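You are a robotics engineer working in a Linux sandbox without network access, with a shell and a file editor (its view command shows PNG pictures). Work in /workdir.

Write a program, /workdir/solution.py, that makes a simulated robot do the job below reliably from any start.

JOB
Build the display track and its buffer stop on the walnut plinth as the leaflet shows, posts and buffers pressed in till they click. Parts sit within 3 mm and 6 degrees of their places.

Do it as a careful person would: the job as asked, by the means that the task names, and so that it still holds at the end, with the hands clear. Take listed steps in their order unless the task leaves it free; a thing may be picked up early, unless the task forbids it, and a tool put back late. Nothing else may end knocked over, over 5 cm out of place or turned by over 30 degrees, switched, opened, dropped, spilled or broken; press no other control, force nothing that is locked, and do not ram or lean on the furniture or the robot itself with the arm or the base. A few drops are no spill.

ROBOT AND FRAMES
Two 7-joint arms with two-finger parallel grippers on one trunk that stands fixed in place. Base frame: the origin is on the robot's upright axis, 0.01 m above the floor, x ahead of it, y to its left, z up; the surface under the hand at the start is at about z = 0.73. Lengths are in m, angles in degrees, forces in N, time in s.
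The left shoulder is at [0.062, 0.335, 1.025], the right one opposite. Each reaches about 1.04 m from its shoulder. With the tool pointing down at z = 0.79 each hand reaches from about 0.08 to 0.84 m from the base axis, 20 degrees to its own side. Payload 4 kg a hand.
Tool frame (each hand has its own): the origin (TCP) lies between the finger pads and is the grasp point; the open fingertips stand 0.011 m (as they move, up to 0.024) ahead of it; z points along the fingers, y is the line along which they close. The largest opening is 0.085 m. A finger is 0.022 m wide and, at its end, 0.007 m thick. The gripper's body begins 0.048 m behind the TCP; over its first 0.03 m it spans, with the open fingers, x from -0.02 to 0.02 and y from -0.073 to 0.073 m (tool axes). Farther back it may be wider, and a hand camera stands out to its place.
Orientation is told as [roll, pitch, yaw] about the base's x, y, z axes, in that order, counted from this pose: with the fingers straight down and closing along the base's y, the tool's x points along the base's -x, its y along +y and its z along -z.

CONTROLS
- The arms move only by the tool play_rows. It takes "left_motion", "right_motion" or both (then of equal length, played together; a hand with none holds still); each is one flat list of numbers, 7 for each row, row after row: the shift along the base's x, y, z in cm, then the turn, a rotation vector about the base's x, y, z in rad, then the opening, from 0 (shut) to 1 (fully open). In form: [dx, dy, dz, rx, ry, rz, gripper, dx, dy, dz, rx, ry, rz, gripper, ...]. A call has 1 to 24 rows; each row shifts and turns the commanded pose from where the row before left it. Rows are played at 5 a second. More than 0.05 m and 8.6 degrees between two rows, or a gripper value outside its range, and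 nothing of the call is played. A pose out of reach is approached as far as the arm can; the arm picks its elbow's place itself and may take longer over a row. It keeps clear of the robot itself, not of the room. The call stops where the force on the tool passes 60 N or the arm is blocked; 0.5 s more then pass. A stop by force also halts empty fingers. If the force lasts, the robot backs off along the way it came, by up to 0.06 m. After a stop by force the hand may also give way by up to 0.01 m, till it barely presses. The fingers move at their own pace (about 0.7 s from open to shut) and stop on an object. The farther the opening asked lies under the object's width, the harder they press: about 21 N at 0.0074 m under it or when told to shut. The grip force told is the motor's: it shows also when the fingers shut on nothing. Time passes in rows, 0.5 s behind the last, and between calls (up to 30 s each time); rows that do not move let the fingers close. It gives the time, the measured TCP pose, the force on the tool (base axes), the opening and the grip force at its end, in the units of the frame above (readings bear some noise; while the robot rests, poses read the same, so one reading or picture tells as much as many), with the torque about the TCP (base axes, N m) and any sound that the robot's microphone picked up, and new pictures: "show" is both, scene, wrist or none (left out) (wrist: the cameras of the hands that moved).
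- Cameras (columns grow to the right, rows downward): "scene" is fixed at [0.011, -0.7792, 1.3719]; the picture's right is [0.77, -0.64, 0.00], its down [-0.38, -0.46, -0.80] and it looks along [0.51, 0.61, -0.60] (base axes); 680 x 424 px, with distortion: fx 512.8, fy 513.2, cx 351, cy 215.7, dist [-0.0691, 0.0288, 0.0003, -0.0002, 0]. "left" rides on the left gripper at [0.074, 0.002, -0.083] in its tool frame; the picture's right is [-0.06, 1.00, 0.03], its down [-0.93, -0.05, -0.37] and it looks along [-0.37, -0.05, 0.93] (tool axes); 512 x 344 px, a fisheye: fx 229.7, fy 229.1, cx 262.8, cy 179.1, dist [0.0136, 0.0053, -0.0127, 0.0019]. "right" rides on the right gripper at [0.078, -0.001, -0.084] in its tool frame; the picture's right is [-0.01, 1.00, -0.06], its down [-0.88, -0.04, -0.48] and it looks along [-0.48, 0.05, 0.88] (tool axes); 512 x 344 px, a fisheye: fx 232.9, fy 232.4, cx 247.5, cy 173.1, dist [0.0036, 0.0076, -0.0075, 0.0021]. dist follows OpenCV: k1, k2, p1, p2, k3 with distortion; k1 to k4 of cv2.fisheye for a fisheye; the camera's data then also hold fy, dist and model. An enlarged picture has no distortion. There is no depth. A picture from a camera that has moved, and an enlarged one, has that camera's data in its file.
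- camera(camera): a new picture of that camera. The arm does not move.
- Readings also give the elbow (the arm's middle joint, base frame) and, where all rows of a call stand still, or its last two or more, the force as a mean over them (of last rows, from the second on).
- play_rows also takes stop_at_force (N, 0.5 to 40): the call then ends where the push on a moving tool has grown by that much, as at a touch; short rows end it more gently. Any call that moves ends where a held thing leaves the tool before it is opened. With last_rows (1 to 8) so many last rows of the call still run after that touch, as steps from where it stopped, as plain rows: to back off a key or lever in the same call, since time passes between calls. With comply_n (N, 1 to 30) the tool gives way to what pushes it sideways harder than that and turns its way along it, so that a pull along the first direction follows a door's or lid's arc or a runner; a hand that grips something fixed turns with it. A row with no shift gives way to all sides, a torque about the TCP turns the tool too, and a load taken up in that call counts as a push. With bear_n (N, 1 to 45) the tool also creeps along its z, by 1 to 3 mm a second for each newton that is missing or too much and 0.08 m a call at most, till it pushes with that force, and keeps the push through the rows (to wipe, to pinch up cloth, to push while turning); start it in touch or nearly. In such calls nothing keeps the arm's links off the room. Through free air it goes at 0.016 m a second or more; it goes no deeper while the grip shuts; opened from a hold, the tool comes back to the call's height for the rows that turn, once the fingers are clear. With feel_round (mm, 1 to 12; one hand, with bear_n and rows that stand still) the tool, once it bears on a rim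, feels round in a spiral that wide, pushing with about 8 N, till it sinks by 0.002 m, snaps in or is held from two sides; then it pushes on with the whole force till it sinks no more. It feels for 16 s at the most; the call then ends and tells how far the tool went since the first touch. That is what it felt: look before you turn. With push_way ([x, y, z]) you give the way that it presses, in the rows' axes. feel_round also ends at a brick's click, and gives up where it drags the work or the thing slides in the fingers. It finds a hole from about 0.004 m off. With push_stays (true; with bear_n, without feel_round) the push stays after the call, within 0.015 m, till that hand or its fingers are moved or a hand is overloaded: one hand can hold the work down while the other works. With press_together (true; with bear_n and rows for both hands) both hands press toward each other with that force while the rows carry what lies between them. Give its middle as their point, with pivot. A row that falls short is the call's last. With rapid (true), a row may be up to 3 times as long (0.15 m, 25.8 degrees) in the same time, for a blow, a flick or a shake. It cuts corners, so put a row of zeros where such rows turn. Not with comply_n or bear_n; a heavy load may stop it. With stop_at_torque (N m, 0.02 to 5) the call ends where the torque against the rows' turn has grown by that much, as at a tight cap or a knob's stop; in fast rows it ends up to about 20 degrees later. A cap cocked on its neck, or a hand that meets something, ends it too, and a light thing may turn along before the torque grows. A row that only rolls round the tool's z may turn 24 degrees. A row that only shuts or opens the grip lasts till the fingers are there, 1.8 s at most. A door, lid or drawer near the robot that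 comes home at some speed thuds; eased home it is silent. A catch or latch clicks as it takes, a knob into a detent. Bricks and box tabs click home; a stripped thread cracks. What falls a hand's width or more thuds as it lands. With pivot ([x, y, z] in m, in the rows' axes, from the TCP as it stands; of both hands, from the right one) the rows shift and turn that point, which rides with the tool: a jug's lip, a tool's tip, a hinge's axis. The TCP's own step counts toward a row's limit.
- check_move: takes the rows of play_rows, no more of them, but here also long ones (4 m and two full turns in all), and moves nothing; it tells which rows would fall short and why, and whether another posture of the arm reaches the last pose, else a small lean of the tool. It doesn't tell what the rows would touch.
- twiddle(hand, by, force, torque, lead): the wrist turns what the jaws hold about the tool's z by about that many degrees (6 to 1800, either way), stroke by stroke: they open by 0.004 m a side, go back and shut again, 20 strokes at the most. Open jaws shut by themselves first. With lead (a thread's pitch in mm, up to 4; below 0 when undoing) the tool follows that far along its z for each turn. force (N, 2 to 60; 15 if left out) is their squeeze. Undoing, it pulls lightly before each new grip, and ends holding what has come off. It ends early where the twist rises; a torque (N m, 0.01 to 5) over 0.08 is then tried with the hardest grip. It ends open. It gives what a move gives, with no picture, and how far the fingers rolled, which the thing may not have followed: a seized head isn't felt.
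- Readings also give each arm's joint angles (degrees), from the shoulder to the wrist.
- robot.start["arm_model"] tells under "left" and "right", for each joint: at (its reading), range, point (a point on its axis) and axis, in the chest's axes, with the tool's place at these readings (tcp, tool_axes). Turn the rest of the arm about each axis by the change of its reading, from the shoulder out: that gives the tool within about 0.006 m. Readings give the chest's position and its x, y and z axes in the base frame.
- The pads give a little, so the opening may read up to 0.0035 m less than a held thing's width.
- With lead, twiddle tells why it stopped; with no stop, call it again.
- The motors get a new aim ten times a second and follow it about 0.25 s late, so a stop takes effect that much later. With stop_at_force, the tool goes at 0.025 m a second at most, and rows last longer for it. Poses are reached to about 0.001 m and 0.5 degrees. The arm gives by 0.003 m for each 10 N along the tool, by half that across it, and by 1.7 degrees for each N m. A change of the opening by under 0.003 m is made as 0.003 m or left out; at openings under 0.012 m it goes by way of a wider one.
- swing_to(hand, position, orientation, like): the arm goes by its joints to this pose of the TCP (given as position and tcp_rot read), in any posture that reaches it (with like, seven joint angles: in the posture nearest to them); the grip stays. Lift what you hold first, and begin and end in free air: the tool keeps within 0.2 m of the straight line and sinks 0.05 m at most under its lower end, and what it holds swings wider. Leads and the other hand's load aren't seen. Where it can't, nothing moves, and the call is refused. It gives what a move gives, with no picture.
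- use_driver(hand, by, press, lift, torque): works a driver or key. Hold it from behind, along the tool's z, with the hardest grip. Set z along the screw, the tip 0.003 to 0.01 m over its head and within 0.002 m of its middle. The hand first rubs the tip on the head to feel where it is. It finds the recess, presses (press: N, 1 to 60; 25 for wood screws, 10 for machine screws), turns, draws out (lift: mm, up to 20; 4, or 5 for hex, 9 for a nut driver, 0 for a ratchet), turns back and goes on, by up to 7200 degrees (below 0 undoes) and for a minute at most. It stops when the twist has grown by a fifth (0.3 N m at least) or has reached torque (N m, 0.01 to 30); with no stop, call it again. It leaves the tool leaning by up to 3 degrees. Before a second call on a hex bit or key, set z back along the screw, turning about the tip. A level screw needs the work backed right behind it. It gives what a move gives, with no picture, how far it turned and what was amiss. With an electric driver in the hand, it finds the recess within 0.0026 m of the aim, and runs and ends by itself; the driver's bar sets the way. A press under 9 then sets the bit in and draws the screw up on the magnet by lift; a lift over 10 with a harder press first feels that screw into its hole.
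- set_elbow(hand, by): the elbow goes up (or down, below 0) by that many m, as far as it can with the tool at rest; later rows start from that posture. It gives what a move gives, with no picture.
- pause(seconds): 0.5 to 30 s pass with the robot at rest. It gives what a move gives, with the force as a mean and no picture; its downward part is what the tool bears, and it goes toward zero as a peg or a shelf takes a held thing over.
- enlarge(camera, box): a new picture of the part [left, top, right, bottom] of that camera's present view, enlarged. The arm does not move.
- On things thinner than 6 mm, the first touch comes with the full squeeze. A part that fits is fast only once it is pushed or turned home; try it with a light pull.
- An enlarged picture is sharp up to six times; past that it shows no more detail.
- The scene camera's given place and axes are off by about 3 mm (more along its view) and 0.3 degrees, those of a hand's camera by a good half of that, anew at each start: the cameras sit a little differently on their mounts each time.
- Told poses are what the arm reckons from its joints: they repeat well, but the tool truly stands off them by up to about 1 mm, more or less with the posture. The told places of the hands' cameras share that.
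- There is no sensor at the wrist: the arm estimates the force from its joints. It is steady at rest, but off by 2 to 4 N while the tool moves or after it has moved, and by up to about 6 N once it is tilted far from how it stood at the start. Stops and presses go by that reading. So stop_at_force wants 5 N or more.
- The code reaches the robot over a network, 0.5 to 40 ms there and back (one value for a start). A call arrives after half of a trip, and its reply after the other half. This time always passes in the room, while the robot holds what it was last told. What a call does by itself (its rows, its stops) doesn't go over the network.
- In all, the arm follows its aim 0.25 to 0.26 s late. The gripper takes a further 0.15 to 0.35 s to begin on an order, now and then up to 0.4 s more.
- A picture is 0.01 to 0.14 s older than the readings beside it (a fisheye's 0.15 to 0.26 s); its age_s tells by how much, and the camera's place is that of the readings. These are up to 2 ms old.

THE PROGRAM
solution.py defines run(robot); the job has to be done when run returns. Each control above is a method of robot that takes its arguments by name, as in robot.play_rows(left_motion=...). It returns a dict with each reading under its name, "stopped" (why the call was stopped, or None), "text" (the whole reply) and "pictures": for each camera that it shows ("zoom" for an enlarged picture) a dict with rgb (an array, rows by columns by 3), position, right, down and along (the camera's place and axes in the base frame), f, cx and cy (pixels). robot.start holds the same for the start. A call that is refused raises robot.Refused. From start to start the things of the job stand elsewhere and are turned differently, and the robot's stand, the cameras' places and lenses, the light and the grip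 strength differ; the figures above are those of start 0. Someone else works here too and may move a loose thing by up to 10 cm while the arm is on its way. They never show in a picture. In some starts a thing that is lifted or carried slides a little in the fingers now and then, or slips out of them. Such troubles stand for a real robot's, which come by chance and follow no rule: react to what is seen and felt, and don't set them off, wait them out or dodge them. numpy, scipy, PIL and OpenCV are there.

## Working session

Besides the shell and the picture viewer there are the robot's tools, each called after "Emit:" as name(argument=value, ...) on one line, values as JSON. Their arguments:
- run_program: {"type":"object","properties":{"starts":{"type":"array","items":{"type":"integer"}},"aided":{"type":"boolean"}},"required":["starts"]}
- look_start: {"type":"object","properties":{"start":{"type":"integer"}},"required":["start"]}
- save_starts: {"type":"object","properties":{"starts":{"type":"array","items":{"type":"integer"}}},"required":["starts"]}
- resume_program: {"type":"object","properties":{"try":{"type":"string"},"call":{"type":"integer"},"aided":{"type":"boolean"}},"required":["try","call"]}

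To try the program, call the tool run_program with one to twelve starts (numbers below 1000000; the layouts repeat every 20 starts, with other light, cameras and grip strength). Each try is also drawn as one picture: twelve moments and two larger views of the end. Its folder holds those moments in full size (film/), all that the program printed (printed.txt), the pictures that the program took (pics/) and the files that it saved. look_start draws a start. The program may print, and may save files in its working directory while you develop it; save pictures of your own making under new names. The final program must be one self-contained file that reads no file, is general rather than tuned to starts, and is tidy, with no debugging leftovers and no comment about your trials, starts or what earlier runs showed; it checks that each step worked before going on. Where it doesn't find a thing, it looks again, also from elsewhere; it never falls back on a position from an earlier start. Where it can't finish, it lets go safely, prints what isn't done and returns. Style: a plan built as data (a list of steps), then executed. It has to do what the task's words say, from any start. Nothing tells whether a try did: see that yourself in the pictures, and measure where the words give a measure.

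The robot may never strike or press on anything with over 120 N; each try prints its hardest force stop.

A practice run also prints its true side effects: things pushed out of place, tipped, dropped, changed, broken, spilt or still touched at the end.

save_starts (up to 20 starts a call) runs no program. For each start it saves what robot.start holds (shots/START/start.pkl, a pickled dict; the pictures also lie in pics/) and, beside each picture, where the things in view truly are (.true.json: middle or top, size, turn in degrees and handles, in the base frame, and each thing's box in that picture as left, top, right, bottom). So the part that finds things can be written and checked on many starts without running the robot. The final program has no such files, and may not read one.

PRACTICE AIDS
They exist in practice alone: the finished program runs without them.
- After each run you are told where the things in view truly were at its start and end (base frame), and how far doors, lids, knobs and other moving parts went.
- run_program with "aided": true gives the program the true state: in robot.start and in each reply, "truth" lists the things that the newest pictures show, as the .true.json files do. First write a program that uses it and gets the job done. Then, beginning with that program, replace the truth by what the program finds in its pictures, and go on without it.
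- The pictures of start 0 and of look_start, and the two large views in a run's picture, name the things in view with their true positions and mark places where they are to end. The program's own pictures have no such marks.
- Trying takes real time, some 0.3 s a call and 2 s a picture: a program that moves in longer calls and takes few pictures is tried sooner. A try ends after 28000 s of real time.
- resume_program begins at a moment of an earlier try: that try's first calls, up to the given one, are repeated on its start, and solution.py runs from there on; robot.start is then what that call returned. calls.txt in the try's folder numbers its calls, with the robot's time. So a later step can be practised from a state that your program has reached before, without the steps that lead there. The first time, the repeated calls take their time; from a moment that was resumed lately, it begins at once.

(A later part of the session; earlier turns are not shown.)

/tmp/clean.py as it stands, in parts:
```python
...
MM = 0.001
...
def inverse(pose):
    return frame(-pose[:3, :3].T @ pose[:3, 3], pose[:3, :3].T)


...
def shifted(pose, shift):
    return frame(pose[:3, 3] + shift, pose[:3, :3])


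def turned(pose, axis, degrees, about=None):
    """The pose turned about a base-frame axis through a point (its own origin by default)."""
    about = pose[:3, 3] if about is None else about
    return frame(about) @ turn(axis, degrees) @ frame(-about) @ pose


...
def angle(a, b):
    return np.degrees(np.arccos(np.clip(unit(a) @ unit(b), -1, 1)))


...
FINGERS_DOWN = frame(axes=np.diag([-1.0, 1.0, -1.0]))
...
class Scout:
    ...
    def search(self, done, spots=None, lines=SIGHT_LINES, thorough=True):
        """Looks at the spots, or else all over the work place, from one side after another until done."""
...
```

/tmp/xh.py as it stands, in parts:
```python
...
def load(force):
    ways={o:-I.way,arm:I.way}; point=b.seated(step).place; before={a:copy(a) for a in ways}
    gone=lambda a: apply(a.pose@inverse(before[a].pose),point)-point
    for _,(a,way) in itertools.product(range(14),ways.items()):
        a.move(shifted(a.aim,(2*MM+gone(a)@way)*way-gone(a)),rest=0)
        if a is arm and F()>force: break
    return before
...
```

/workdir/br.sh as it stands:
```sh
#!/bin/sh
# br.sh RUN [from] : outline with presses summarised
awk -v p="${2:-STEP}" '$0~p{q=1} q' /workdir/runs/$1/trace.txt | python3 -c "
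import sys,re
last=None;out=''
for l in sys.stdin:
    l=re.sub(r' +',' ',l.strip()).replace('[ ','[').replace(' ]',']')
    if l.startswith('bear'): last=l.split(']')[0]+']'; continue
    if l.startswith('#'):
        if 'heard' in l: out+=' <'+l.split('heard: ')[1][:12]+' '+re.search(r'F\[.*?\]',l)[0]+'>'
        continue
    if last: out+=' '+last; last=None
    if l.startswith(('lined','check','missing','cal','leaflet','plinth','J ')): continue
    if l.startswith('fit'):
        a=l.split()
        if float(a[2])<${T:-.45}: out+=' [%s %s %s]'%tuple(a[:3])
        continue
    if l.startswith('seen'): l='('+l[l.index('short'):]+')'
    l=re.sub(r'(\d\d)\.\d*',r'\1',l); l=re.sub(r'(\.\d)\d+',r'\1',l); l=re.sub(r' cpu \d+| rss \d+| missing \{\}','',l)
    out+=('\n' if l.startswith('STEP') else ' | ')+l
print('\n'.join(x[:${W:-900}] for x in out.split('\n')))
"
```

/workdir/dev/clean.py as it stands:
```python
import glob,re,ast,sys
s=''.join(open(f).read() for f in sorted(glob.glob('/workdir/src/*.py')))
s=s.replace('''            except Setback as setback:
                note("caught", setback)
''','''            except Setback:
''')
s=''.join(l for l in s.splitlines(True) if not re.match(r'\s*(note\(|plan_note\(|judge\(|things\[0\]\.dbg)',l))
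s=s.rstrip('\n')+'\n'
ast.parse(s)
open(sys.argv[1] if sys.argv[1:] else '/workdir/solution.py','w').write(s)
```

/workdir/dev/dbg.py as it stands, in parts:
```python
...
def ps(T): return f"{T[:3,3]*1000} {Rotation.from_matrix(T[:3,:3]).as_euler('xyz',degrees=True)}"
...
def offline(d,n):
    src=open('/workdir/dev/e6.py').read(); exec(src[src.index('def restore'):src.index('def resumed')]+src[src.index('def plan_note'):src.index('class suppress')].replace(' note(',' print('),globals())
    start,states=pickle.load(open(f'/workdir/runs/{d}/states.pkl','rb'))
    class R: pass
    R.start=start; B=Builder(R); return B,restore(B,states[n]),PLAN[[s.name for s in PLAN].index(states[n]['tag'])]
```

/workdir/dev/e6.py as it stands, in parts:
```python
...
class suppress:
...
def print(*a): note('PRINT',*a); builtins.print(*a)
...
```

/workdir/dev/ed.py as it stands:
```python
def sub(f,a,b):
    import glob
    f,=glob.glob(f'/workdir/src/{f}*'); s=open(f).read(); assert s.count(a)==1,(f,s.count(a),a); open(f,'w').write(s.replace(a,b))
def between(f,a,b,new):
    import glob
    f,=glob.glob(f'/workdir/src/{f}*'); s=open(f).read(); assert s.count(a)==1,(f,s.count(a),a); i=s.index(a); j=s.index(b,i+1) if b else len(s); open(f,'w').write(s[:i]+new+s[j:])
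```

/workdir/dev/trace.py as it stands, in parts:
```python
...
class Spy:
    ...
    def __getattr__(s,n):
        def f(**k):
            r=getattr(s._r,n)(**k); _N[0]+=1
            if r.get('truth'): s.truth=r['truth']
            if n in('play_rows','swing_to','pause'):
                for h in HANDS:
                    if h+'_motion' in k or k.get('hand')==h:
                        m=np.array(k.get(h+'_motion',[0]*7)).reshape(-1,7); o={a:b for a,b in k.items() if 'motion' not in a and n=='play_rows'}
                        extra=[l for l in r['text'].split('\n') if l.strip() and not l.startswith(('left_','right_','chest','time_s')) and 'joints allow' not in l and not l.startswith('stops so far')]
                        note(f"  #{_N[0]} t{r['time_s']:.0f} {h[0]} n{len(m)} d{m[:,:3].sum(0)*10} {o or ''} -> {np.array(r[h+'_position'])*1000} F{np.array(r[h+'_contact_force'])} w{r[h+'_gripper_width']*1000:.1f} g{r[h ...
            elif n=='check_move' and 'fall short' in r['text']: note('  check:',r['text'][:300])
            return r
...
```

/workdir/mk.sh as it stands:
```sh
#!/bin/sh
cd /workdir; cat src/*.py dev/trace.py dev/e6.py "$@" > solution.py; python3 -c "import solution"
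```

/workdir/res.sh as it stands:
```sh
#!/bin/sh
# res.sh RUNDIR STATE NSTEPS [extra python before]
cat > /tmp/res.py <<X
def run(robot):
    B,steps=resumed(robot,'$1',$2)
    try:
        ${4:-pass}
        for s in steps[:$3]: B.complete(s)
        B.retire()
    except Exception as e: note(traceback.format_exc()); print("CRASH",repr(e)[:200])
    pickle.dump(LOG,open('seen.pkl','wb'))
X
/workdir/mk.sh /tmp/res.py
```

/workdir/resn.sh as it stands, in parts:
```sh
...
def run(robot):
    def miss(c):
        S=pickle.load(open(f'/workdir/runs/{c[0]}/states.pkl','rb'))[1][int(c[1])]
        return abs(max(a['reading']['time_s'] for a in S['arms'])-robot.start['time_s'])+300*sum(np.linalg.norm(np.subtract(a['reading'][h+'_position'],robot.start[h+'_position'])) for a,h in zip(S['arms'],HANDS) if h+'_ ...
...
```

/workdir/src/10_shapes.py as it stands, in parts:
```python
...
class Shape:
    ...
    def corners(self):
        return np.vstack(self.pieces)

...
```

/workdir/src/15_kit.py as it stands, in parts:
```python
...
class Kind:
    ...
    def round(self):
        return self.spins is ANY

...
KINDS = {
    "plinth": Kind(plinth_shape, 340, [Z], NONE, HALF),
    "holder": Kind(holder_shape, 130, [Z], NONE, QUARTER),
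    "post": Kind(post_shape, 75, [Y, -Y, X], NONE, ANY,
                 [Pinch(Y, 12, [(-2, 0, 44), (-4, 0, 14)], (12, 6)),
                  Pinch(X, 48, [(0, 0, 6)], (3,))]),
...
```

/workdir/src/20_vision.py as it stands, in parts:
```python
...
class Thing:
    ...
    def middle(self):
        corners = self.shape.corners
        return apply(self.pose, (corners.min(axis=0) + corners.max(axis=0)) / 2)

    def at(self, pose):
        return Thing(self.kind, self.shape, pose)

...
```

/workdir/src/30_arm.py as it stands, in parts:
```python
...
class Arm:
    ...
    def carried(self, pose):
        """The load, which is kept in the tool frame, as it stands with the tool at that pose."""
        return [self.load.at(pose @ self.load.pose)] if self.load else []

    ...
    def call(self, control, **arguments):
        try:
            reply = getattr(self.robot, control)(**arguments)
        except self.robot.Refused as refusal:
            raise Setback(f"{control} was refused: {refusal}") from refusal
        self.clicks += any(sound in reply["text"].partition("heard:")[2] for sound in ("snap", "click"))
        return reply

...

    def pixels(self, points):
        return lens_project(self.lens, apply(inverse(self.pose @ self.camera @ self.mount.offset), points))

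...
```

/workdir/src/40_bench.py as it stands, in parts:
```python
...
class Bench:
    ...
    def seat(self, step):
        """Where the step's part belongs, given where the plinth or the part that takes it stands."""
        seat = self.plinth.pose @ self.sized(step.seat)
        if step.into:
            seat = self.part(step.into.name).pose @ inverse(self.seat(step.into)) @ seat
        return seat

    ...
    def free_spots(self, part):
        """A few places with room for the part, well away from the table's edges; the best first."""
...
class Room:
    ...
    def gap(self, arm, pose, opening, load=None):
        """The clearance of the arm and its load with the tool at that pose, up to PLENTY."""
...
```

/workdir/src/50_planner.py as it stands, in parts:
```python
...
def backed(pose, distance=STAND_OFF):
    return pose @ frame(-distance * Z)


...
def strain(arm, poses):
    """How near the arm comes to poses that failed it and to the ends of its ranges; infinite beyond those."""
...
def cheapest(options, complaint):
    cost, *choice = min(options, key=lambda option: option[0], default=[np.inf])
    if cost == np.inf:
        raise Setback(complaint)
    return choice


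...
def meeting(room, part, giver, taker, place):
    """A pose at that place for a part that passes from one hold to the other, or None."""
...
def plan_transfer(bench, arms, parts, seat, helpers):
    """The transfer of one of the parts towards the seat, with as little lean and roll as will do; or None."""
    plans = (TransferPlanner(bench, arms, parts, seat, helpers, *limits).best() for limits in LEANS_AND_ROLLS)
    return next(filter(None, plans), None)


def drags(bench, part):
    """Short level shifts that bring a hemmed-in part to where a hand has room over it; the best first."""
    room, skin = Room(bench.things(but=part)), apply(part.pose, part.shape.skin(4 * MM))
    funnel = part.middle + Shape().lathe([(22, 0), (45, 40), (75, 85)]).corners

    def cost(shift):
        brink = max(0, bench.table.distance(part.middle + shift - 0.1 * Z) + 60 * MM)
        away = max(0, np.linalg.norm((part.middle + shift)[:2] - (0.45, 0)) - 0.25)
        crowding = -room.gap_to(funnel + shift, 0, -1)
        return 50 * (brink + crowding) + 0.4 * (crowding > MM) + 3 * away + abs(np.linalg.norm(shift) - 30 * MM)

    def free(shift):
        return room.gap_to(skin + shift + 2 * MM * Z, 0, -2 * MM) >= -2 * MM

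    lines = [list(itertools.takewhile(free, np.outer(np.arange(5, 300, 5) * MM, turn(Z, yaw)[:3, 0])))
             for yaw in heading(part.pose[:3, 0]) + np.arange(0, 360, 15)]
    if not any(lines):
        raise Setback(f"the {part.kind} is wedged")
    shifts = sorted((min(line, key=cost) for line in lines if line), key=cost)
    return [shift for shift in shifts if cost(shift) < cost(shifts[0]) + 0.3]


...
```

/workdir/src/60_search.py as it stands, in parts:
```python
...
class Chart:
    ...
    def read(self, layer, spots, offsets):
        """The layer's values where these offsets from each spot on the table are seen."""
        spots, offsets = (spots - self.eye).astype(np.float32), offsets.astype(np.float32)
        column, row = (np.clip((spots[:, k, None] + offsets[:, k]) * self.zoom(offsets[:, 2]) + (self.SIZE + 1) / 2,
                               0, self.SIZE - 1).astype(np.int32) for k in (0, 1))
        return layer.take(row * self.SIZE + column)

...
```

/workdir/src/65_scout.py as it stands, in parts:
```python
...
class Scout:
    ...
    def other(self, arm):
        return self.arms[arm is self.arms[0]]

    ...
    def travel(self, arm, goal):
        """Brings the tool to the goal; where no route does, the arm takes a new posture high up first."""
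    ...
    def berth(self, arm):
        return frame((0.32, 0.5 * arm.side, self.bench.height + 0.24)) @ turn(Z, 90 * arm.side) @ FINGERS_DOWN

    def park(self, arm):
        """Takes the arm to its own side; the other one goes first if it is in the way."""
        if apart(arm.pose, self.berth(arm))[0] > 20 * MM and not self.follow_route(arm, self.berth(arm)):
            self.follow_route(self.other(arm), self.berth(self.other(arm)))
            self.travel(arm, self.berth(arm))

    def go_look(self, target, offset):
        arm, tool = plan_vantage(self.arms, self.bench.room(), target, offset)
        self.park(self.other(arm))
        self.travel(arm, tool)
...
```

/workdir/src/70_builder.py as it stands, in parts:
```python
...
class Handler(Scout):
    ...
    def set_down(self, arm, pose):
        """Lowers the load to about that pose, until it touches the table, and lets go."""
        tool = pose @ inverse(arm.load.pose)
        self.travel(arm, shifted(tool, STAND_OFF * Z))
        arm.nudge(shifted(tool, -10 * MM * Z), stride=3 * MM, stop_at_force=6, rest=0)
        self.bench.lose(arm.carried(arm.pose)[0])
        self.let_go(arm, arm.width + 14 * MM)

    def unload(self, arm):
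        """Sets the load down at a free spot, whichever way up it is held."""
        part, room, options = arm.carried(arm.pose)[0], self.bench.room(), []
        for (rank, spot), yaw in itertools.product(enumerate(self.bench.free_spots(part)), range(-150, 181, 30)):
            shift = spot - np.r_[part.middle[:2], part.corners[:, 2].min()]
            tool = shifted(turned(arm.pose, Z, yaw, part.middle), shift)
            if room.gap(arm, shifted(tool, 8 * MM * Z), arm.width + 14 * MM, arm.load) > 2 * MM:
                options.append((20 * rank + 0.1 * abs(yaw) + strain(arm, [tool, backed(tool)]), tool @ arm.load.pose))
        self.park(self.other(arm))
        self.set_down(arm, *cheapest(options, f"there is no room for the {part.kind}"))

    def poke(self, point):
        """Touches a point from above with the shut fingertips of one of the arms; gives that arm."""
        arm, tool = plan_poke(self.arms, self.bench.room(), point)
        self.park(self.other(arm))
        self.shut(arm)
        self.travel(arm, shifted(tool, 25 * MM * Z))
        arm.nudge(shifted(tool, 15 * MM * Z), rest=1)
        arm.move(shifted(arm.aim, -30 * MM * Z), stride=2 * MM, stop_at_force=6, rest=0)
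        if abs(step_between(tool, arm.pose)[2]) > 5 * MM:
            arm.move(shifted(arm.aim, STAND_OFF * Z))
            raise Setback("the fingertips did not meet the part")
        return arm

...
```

```bash
cd /workdir && python3 - <<'E'
s=open('dev/trace.py').read()
s=s.replace("J7 {r[h+'_joint angles'][6]} |","J7 {r[h+'_joint angles'][6]} E{np.array(r[h+'_elbow'])} |").replace("if n in('play_rows','swing_to','pause')","if n in('play_rows','swing_to','pause','set_elbow')")
open('dev/trace.py','w').write(s)
import pickle,glob,numpy as np
np.set_printoptions(precision=2,suppress=True)
rows=[]
for d in sorted(glob.glob('runs/07[578]_*')):
    st,S=pickle.load(open(d+'/states.pkl','rb'))
    for s in S:
        for h,a,side in zip(('left','right'),s['arms'],(1,-1)):
            r=a['reading']; p=r[h+'_position']
            if abs(p[0]-.32)<.02 and abs(p[1]*side-.5)<.02: e=r[h+'_elbow']; rows.append((round(e[1]*side,2),round(e[0],2),round(e[2],2),round(r[h+'_joint angles'][2]),h))
rows=sorted(set(rows)); print(len(rows)); print(rows[:25]); print(rows[-8:])
E
cat > solution.py <<'E'
def run(robot):
    def show(r): print(r["left_position"], r["left_joint angles"], r["left_elbow"], r.get("stopped"))
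    show(robot.start)
    r=robot.set_elbow(hand="left", by=0.3); show(r); print(r["text"][-300:])
    r=robot.set_elbow(hand="left", by=0.3); show(r)
E
```

```text
143
[(0.18, 0.32, 1.32, -72, 'left'), (0.19, 0.29, 1.34, -76, 'left'), (0.19, 0.29, 1.35, -77, 'left'), (0.19, 0.3, 1.34, -77, 'left'), (0.19, 0.3, 1.34, 107, 'right'), (0.19, 0.31, 1.33, -74, 'left'), (0.19, 0.31, 1.33, -73, 'right'), (0.19, 0.33, 1.31, -71, 'right'), (0.19, 0.33, 1.32, -73, 'left'), (0.19, 0.37, 1.27, -64, 'right'), (0.19, 0.37, 1.28, -66, 'right'), (0.19, 0.37, 1.28, -65, 'right'), (0.19, 0.39, 1.25, 120, 'right'), (0.2, 0.25, 1.38, -83, 'left'), (0.2, 0.26, 1.37, -82, 'left'), (0.2, 0.27, 1.36, 105, 'left'), (0.2, 0.27, 1.37, -82, 'left'), (0.2, 0.38, 1.26, -64, 'right'), (0.21, 0.24, 1.39, -85, 'right'), (0.21, 0.25, 1.38, -86, 'left'), (0.21, 0.25, 1.38, -84, 'left'), (0.22, 0.22, 1.4, -89, 'left'), (0.22, 0.23, 1.39, 98, 'right'), (0.23, 0.21, 1.41, -92, 'left'), (0.23, 0.22, 1.4, -90, 'left')]
[(0.64, 0.04, 1.31, -104, 'left'), (0.65, 0.04, 1.3, -107, 'left'), (0.65, 0.04, 1.3, -106, 'left'), (0.65, 0.05, 1.29, -106, 'left'), (0.69, 0.08, 1.24, -114, 'left'), (0.7, 0.08, 1.23, -116, 'left'), (0.7, 0.08, 1.23, -115, 'left'), (0.72, 0.15, 1.14, -128, 'left')]
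```

Emit:
resume_program(try="078_start190", call=477)

```text
start 190: the program ran to its end; ended at 694 s after 2 calls; force stops 0; side effects: tk beam is still touched; picture: runs/079_start190/film.png
truly, at the start (base frame, m): walnut track plinth middle [0.597, 0.127, 0.758], turned 102.0 degrees; oak sleeper middle [0.495, 0.456, 0.756], turned -103.0 degrees; oak sleeper middle [0.535, -0.285, 0.756], turned 176.0 degrees; oak sleeper middle [0.474, 0.4, 0.756], turned -78.0 degrees; oak sleeper middle [0.759, 0.37, 0.756], turned -100.0 degrees; oak sleeper middle [0.603, 0.378, 0.756], turned -79.0 degrees; oak sleeper middle [0.459, 0.341, 0.756], turned -99.0 degrees; black rail middle [0.453, 0.041, 0.763], turned -85.0 degrees; black rail middle [0.49, 0.044, 0.763], turned -85.0 degrees; red stop beam middle [0.636, 0.477, 0.755], turned -46.0 degrees; brass stop lantern middle [0.566, -0.093, 0.766], turned 125.0 degrees; buffer stop post middle [0.638, -0.18, 0.791], turned 83.0 degrees; buffer stop post middle [0.691, -0.187, 0.791], turned 83.0 degrees; black buffer middle [0.591, -0.179, 0.756], turned -108.0 degrees; black buffer middle [0.774, -0.301, 0.756], turned 75.0 degrees; grooved rail holder middle [0.472, 0.043, 0.754], turned -85.0 degrees
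truly, at the end (base frame, m): walnut track plinth middle [0.597, 0.127, 0.758], turned 102.0 degrees; oak sleeper middle [0.607, 0.078, 0.771], turned 101.0 degrees; oak sleeper middle [0.582, 0.202, 0.771], turned -78.0 degrees; oak sleeper middle [0.624, -0.005, 0.771], turned 102.0 degrees; oak sleeper middle [0.59, 0.16, 0.771], turned 102.0 degrees; oak sleeper middle [0.599, 0.119, 0.771], turned 102.0 degrees; oak sleeper middle [0.616, 0.037, 0.771], turned 101.0 degrees; black rail middle [0.569, 0.093, 0.781], turned -78.0 degrees; black rail middle [0.636, 0.108, 0.781], turned -78.0 degrees; red stop beam middle [0.558, -0.008, 0.822], turned 63.0 degrees; brass stop lantern middle [0.566, -0.093, 0.766], turned 125.0 degrees; buffer stop post middle [0.62, 0.263, 0.795], turned 102.0 degrees; buffer stop post middle [0.522, 0.243, 0.795], turned 102.0 degrees; black buffer middle [0.591, -0.179, 0.756], turned -108.0 degrees; black buffer middle [0.774, -0.301, 0.756], turned 75.0 degrees; grooved rail holder middle [0.471, 0.043, 0.754], turned -86.0 degrees
[0.3195, 0.4995, 0.9893] [24.6, 56.3, 121.0, 114.6, 133.9, -99.2, 13.2] [0.387, 0.1959, 1.2541] None
[0.32, 0.4997, 0.9895] [35.5, 9.2, 78.8, 114.8, 169.9, -63.8, -42.4] [0.1261, 0.2961, 1.4393] None
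8, 1.6]
right_ft_torque: [0.03, -0.17, 0.0]
right_gripper_width: 0.0133
right_grip_force: 72.1
right_joint angles: [-13.1, 65.8, -40.2, 76.6, -18.1, 55.3, 56.5]
right_elbow: [0.431, -0.423, 1.201]
chest position: [-0.0001, -0.0, 1.0248]
chest axes: [[1.0, 0.0, 0.0], [0.0, 1.0, 0.0], [0.0, 0.0, 1.0]]
[0.32, 0.4995, 0.9895] [35.6, 9.2, 78.9, 114.8, 169.8, -63.8, -42.3] [0.1261, 0.2961, 1.4393] None
```

```bash
cd /workdir && wc -l solution.py && grep -n -A4 "^def turned\|^def angle\|^def resting" src/*.py && python3 - <<'E'
exec(open('dev/ed.py').read())
sub('30','''    def pixels(self, points):
''','''    def raise_elbow(self):
        """Lifts an elbow that has sunk towards the other arm."""
        if self.side * (self.linkage.shoulder[1] - self.reading[self.hand + "_elbow"][1]) > 80 * MM:
            self.reading = self.call("set_elbow", hand=self.hand, by=0.3)
            self.aim, self.steady = self.pose, False

    def pixels(self, points):
''')
sub('65','''            self.travel(arm, self.berth(arm))

''','''            self.travel(arm, self.berth(arm))
        with suppress(Setback):
            arm.raise_elbow()

''')
between('70','''    def unload(self, arm):''','''    def poke(self, point):''','''    def unload(self, arm):
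        self.park(self.other(arm))
        self.set_down(arm, plan_unloading(self.bench, arm))

''')
sub('50','''def drags(bench, part):
''','''def plan_unloading(bench, arm):
    """A pose for the arm's load at a free spot: on one of its faces if the hand has room, or else as it hangs."""
    held, room, options = arm.carried(arm.pose)[0], bench.room(), []
    ups = [(0, held.pose[:3, :3] @ up) for up in KINDS[held.kind].ups] + [(40, Z), (40, -arm.pose[:3, 2])]
    for (rank, spot), (cost, up), yaw in itertools.product(enumerate(bench.free_spots(held)), ups, range(-150, 181, 30)):
        part = held.at(turned(turned(held.pose, np.cross(up, Z), angle(up, Z)), Z, yaw))
        pose = shifted(part.pose, spot - np.r_[part.middle[:2], part.corners[:, 2].min()])
        tool = pose @ inverse(arm.load.pose)
        if room.gap(arm, shifted(tool, 8 * MM * Z), arm.width + 14 * MM, arm.load) > 2 * MM:
            cost += 20 * rank + 0.1 * abs(yaw) + 0.6 * angle(tool[:3, 2], -Z)
            options.append((cost + strain(arm, [tool, backed(tool)]), pose))
    return cheapest(options, f"there is no room for the {held.kind}")[0]


def drags(bench, part):
''')
E
awk 'length>120 && !/note\(/ {print FILENAME":"FNR": "length}' src/*.py; ./mk.sh; wc -l solution.py
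```

```text
5 solution.py
src/00_head.py:64:def turned(pose, axis, degrees, about=None):
src/00_head.py-65-    """The pose turned about a base-frame axis through a point (its own origin by default)."""
src/00_head.py-66-    about = pose[:3, 3] if about is None else about
src/00_head.py-67-    return frame(about) @ turn(axis, degrees) @ frame(-about) @ pose
src/00_head.py-68-
--
src/00_head.py:86:def angle(a, b):
src/00_head.py-87-    return np.degrees(np.arccos(np.clip(unit(a) @ unit(b), -1, 1)))
src/00_head.py-88-
src/00_head.py-89-
src/00_head.py-90-def heading(vector):
--
src/60_search.py:5:def resting(shape, up):
src/60_search.py-6-    """The pose of a shape that lies at the origin with that side up."""
src/60_search.py-7-    pose = turn(np.cross(up, Z) if up[2] > -1 else X, angle(up, Z))
src/60_search.py-8-    corners = apply(pose, shape.corners)
src/60_search.py-9-    low, high = corners.min(axis=0), corners.max(axis=0)
src/50_planner.py:320: 121
2774 solution.py
```

```bash
cd /workdir && python3 - <<'E'
exec(open('dev/ed.py').read())
sub('50','''    for (rank, spot), (cost, up), yaw in itertools.product(enumerate(bench.free_spots(held)), ups, range(-150, 181, 30)):
''','''    spots = enumerate(bench.free_spots(held))
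    for (rank, spot), (cost, up), yaw in itertools.product(spots, ups, range(-150, 181, 30)):
''')
E
./mk.sh; cat dev/dbg.py | head -30; export OMP_NUM_THREADS=1; python3 - <<'E'
exec(open('dev/dbg.py').read())
import time
B,bench,step=offline('078_start190',12)
parts=[p for p in bench.loose if p.kind=='beam']
t=plan_transfer(bench,B.arms,parts,bench.seat(step),{})
arm=t.put.arm; bench.loose.remove(parts[0]); arm.load=parts[0].at(inverse(t.put.grasp.tool))
T=t.meeting@t.put.grasp.tool
arm.reading=dict(arm.reading); arm.reading[arm.hand+'_position']=[.4,-.3,1.008]; arm.reading[arm.hand+'_tcp_rot']=Rotation.from_matrix((T@FINGERS_DOWN)[:3,:3]).as_euler('xyz',degrees=True)
t0=time.time(); P=plan_unloading(bench,arm); import builtins; builtins.print(ps(P),ps(P@inverse(arm.load.pose)),time.time()-t0)
E
./res.sh 078_start190 11 4
```

```text
import glob,pickle,sys,time
exec(''.join(open(f).read() for f in sorted(glob.glob('/workdir/src/*.py'))))
np.set_printoptions(precision=2,suppress=True,linewidth=170)
def rpose(l,h): return frame(l[h+'_position'],Rotation.from_euler('xyz',l[h+'_tcp_rot'],degrees=True).as_matrix()@FINGERS_DOWN[:3,:3])
def load(paths,mounts):
    V={}
    for p in paths:
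        for t,pic,l,tr in pickle.load(open(p,'rb')):
            h=min((h for h in HANDS if h+'_position' in l),key=lambda h:np.linalg.norm(np.array(l[h+'_position'])-pic['position']))
            v=View(pic,mounts[h],[Thing('fingers',finger_shape(round(l[h+'_gripper_width']*1000)),rpose(l,h))]); v.hand=h; v.tool=rpose(l,h); v.truth=tr
            V[t]=v
    return V
def draw(things,v,others=(),k=1,crop=False,label=''):
    im=cv2.resize(v.picture['rgb'][:,:,::-1].copy(),None,fx=k,fy=k,interpolation=cv2.INTER_CUBIC); al=[]
    for t in things:
        p=probe(t,v,1.2*MM,[o for o in others if o is not t])
        if not len(p.points): continue
        w=p.match(np.zeros(len(p.points)),.3*MM)[1]
        for u,a in zip((v.project(p.points)+.5)*k-.5,w):
            cv2.circle(im,tuple(int(c*16) for c in u),14,(0,int(255*min(1,2*a)),int(255*min(1,2-2*a))) if a>.25 else (255,0,255),-1,cv2.LINE_AA,4); al.append(u)
    if crop and al:
        al=np.array(al); c=(al.min(0)+al.max(0))/2; r=(al.max(0)-al.min(0)).max()/2*1.25
        im=cv2.warpAffine(im,np.array([[256/r,0,256-256/r*c[0]],[0,256/r,256-256/r*c[1]]]),(512,512),flags=cv2.INTER_CUBIC)
    cv2.putText(im,label,(3,14),0,.5,(0,0,0),3); cv2.putText(im,label,(3,14),0,.5,(0,255,255),1)
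    return im
def sheet(ims,n=4,out='/tmp/m.png',k=1):
    H=max(i.shape[0] for i in ims);W=max(i.shape[1] for i in ims)
    ims=[np.pad(i,((0,H-i.shape[0]),(0,W-i.shape[1]),(0,0))) for i in ims]
    n=min(n,len(ims))
    while len(ims)%n: ims.append(ims[0]*0)
[460.3  371.11 758.46] [   0.     -0.   -118.32] [449.99 351.98 772.85] [180.   -30.    61.68] 0.22744035720825195
```

Emit:
resume_program(try="078_start190", call=445)

```text
start 190: the program ran to its end; ended at 1189 s after 393 calls; force stops 0; side effects: none; picture: runs/080_start190/film.png
truly, at the start (base frame, m): walnut track plinth middle [0.597, 0.127, 0.758], turned 102.0 degrees; oak sleeper middle [0.495, 0.456, 0.756], turned -103.0 degrees; oak sleeper middle [0.535, -0.285, 0.756], turned 176.0 degrees; oak sleeper middle [0.474, 0.4, 0.756], turned -78.0 degrees; oak sleeper middle [0.759, 0.37, 0.756], turned -100.0 degrees; oak sleeper middle [0.603, 0.378, 0.756], turned -79.0 degrees; oak sleeper middle [0.459, 0.341, 0.756], turned -99.0 degrees; black rail middle [0.453, 0.041, 0.763], turned -85.0 degrees; black rail middle [0.49, 0.044, 0.763], turned -85.0 degrees; red stop beam middle [0.636, 0.477, 0.755], turned -46.0 degrees; brass stop lantern middle [0.566, -0.093, 0.766], turned 125.0 degrees; buffer stop post middle [0.638, -0.18, 0.791], turned 83.0 degrees; buffer stop post middle [0.691, -0.187, 0.791], turned 83.0 degrees; black buffer middle [0.591, -0.179, 0.756], turned -108.0 degrees; black buffer middle [0.774, -0.301, 0.756], turned 75.0 degrees; grooved rail holder middle [0.472, 0.043, 0.754], turned -85.0 degrees
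truly, at the end (base frame, m): walnut track plinth middle [0.597, 0.127, 0.758], turned 102.0 degrees; oak sleeper middle [0.607, 0.078, 0.771], turned 101.0 degrees; oak sleeper middle [0.582, 0.202, 0.771], turned -78.0 degrees; oak sleeper middle [0.624, -0.005, 0.771], turned 102.0 degrees; oak sleeper middle [0.59, 0.16, 0.771], turned 102.0 degrees; oak sleeper middle [0.599, 0.119, 0.771], turned 102.0 degrees; oak sleeper middle [0.616, 0.037, 0.771], turned 101.0 degrees; black rail middle [0.569, 0.093, 0.781], turned -78.0 degrees; black rail middle [0.636, 0.108, 0.781], turned -78.0 degrees; red stop beam middle [0.573, 0.243, 0.824], turned 12.0 degrees; brass stop lantern middle [0.573, 0.243, 0.844], turned 165.0 degrees; buffer stop post middle [0.62, 0.263, 0.795], turned 102.0 degrees; buffer stop post middle [0.523, 0.243, 0.795], turned 102.0 degrees; black buffer middle [0.603, 0.238, 0.824], turned 11.0 degrees; black buffer middle [0.547, 0.227, 0.824], turned 11.0 degrees; black pin cap middle [0.426, 0.567, 0.756], turned -119.0 degrees
```

```bash
cd /workdir && ./sm.sh 080 | cut -c1-300; grep set_elbow runs/080_start190/calls.txt; for n in $(grep set_elbow runs/080_start190/calls.txt | cut -d' ' -f1); do grep -B1 "^  #$n " runs/080_start190/trace.txt | cut -c1-220; done; ./mk.sh; wc -l solution.py
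```

```text
== 080_start190 2 snaps 0 thuds 0 blocked
  beam@0/445: f M (0.2 0.7)
  buffer 1@2/496: S f P 0.8 2.7 3.7 (5.1 0.8) SQ *31N (0.0 0.3)
  buffer 2@5/670: DRAG f S f P 0.9 2.6 *21N (-0.0 0.4)
478 693.4 s set_elbow
674 961.1 s set_elbow
  #477 t690 l n7 d[-34.95  79.91  21.24]  -> [320.1 501.  987. ] F[ 1.4  1.8 -0.6] w33.1 g0.2 J7 13.9 E[0.39 0.2  1.25] | 
  #478 t693 l n1 d[0 0 0]  -> [320.3 500.4 987.1] F[ 1.9  0.7 -0.2] w33.1 g0.1 J7 -47.2 E[0.11 0.32 1.44] | left hand out of reach, approached as far as the arm can: row 1
  #673 t960 l n2 d[0. 0. 0.]  -> [321.  500.9 987.2] F[ 3.1 -0.2 -0.8] w0.0 g55.9 J7 -25.5 E[0.19 0.24 1.42] | 
  #674 t961 l n1 d[0 0 0]  -> [321.1 500.8 987.1] F[ 3.2 -0.1 -1.1] w0.0 g57.0 J7 -42.6 E[0.12 0.3  1.44] | left hand out of reach, approached as far as the arm can: row 1
2775 solution.py
```

```bash
cd /workdir && cp -r src src_bak080 && python3 dev/clean.py && python3 - <<'E'
import ast,re,builtins,collections
s=open('solution.py').read(); t=ast.parse(s)
import solution
words=collections.Counter(re.findall(r'[A-Za-z_]\w*',s))
defs=[n.name for n in ast.walk(t) if isinstance(n,(ast.FunctionDef,ast.ClassDef))]
names=[n.id for n in ast.walk(t) if isinstance(n,ast.Name) and isinstance(n.ctx,ast.Store)]
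imports=[(a.asname or a.name) for n in ast.walk(t) if isinstance(n,(ast.Import,ast.ImportFrom)) for a in n.names]
print('once:',sorted({d for d in defs+names+imports if words[d]<2}))
args={a.arg for n in ast.walk(t) if isinstance(n,ast.arg) for a in [n]}
loads={n.id for n in ast.walk(t) if isinstance(n,ast.Name) and isinstance(n.ctx,ast.Load)}
hand={n.name for n in ast.walk(t) if isinstance(n,ast.ExceptHandler)}
print('undefined:',loads-set(defs)-set(names)-set(imports)-args-set(dir(builtins))-hand)
for f in ast.walk(t):
    if isinstance(f,ast.FunctionDef):
        st={n.id for n in ast.walk(f) if isinstance(n,ast.Name) and isinstance(n.ctx,ast.Store)}; ld={n.id for n in ast.walk(f) if isinstance(n,ast.Name) and isinstance(n.ctx,ast.Load)}
        if st-ld-{'_'}: print('unused local',f.name,st-ld-{'_'})
print(len(s.splitlines()),max(map(len,s.splitlines())),[l for l in s.splitlines() if re.search(r'note\(|dbg|open\(|pickle|truth|print\(',l)])
E
```

```text
once: ['__lt__', 'run']
undefined: set()
2652 120 ['                print(f"{step.name}: {setback}")', '        print(f"Stopped: {setback}. Not done: {\', \'.join(step.name for step in to_do)}.")']
```

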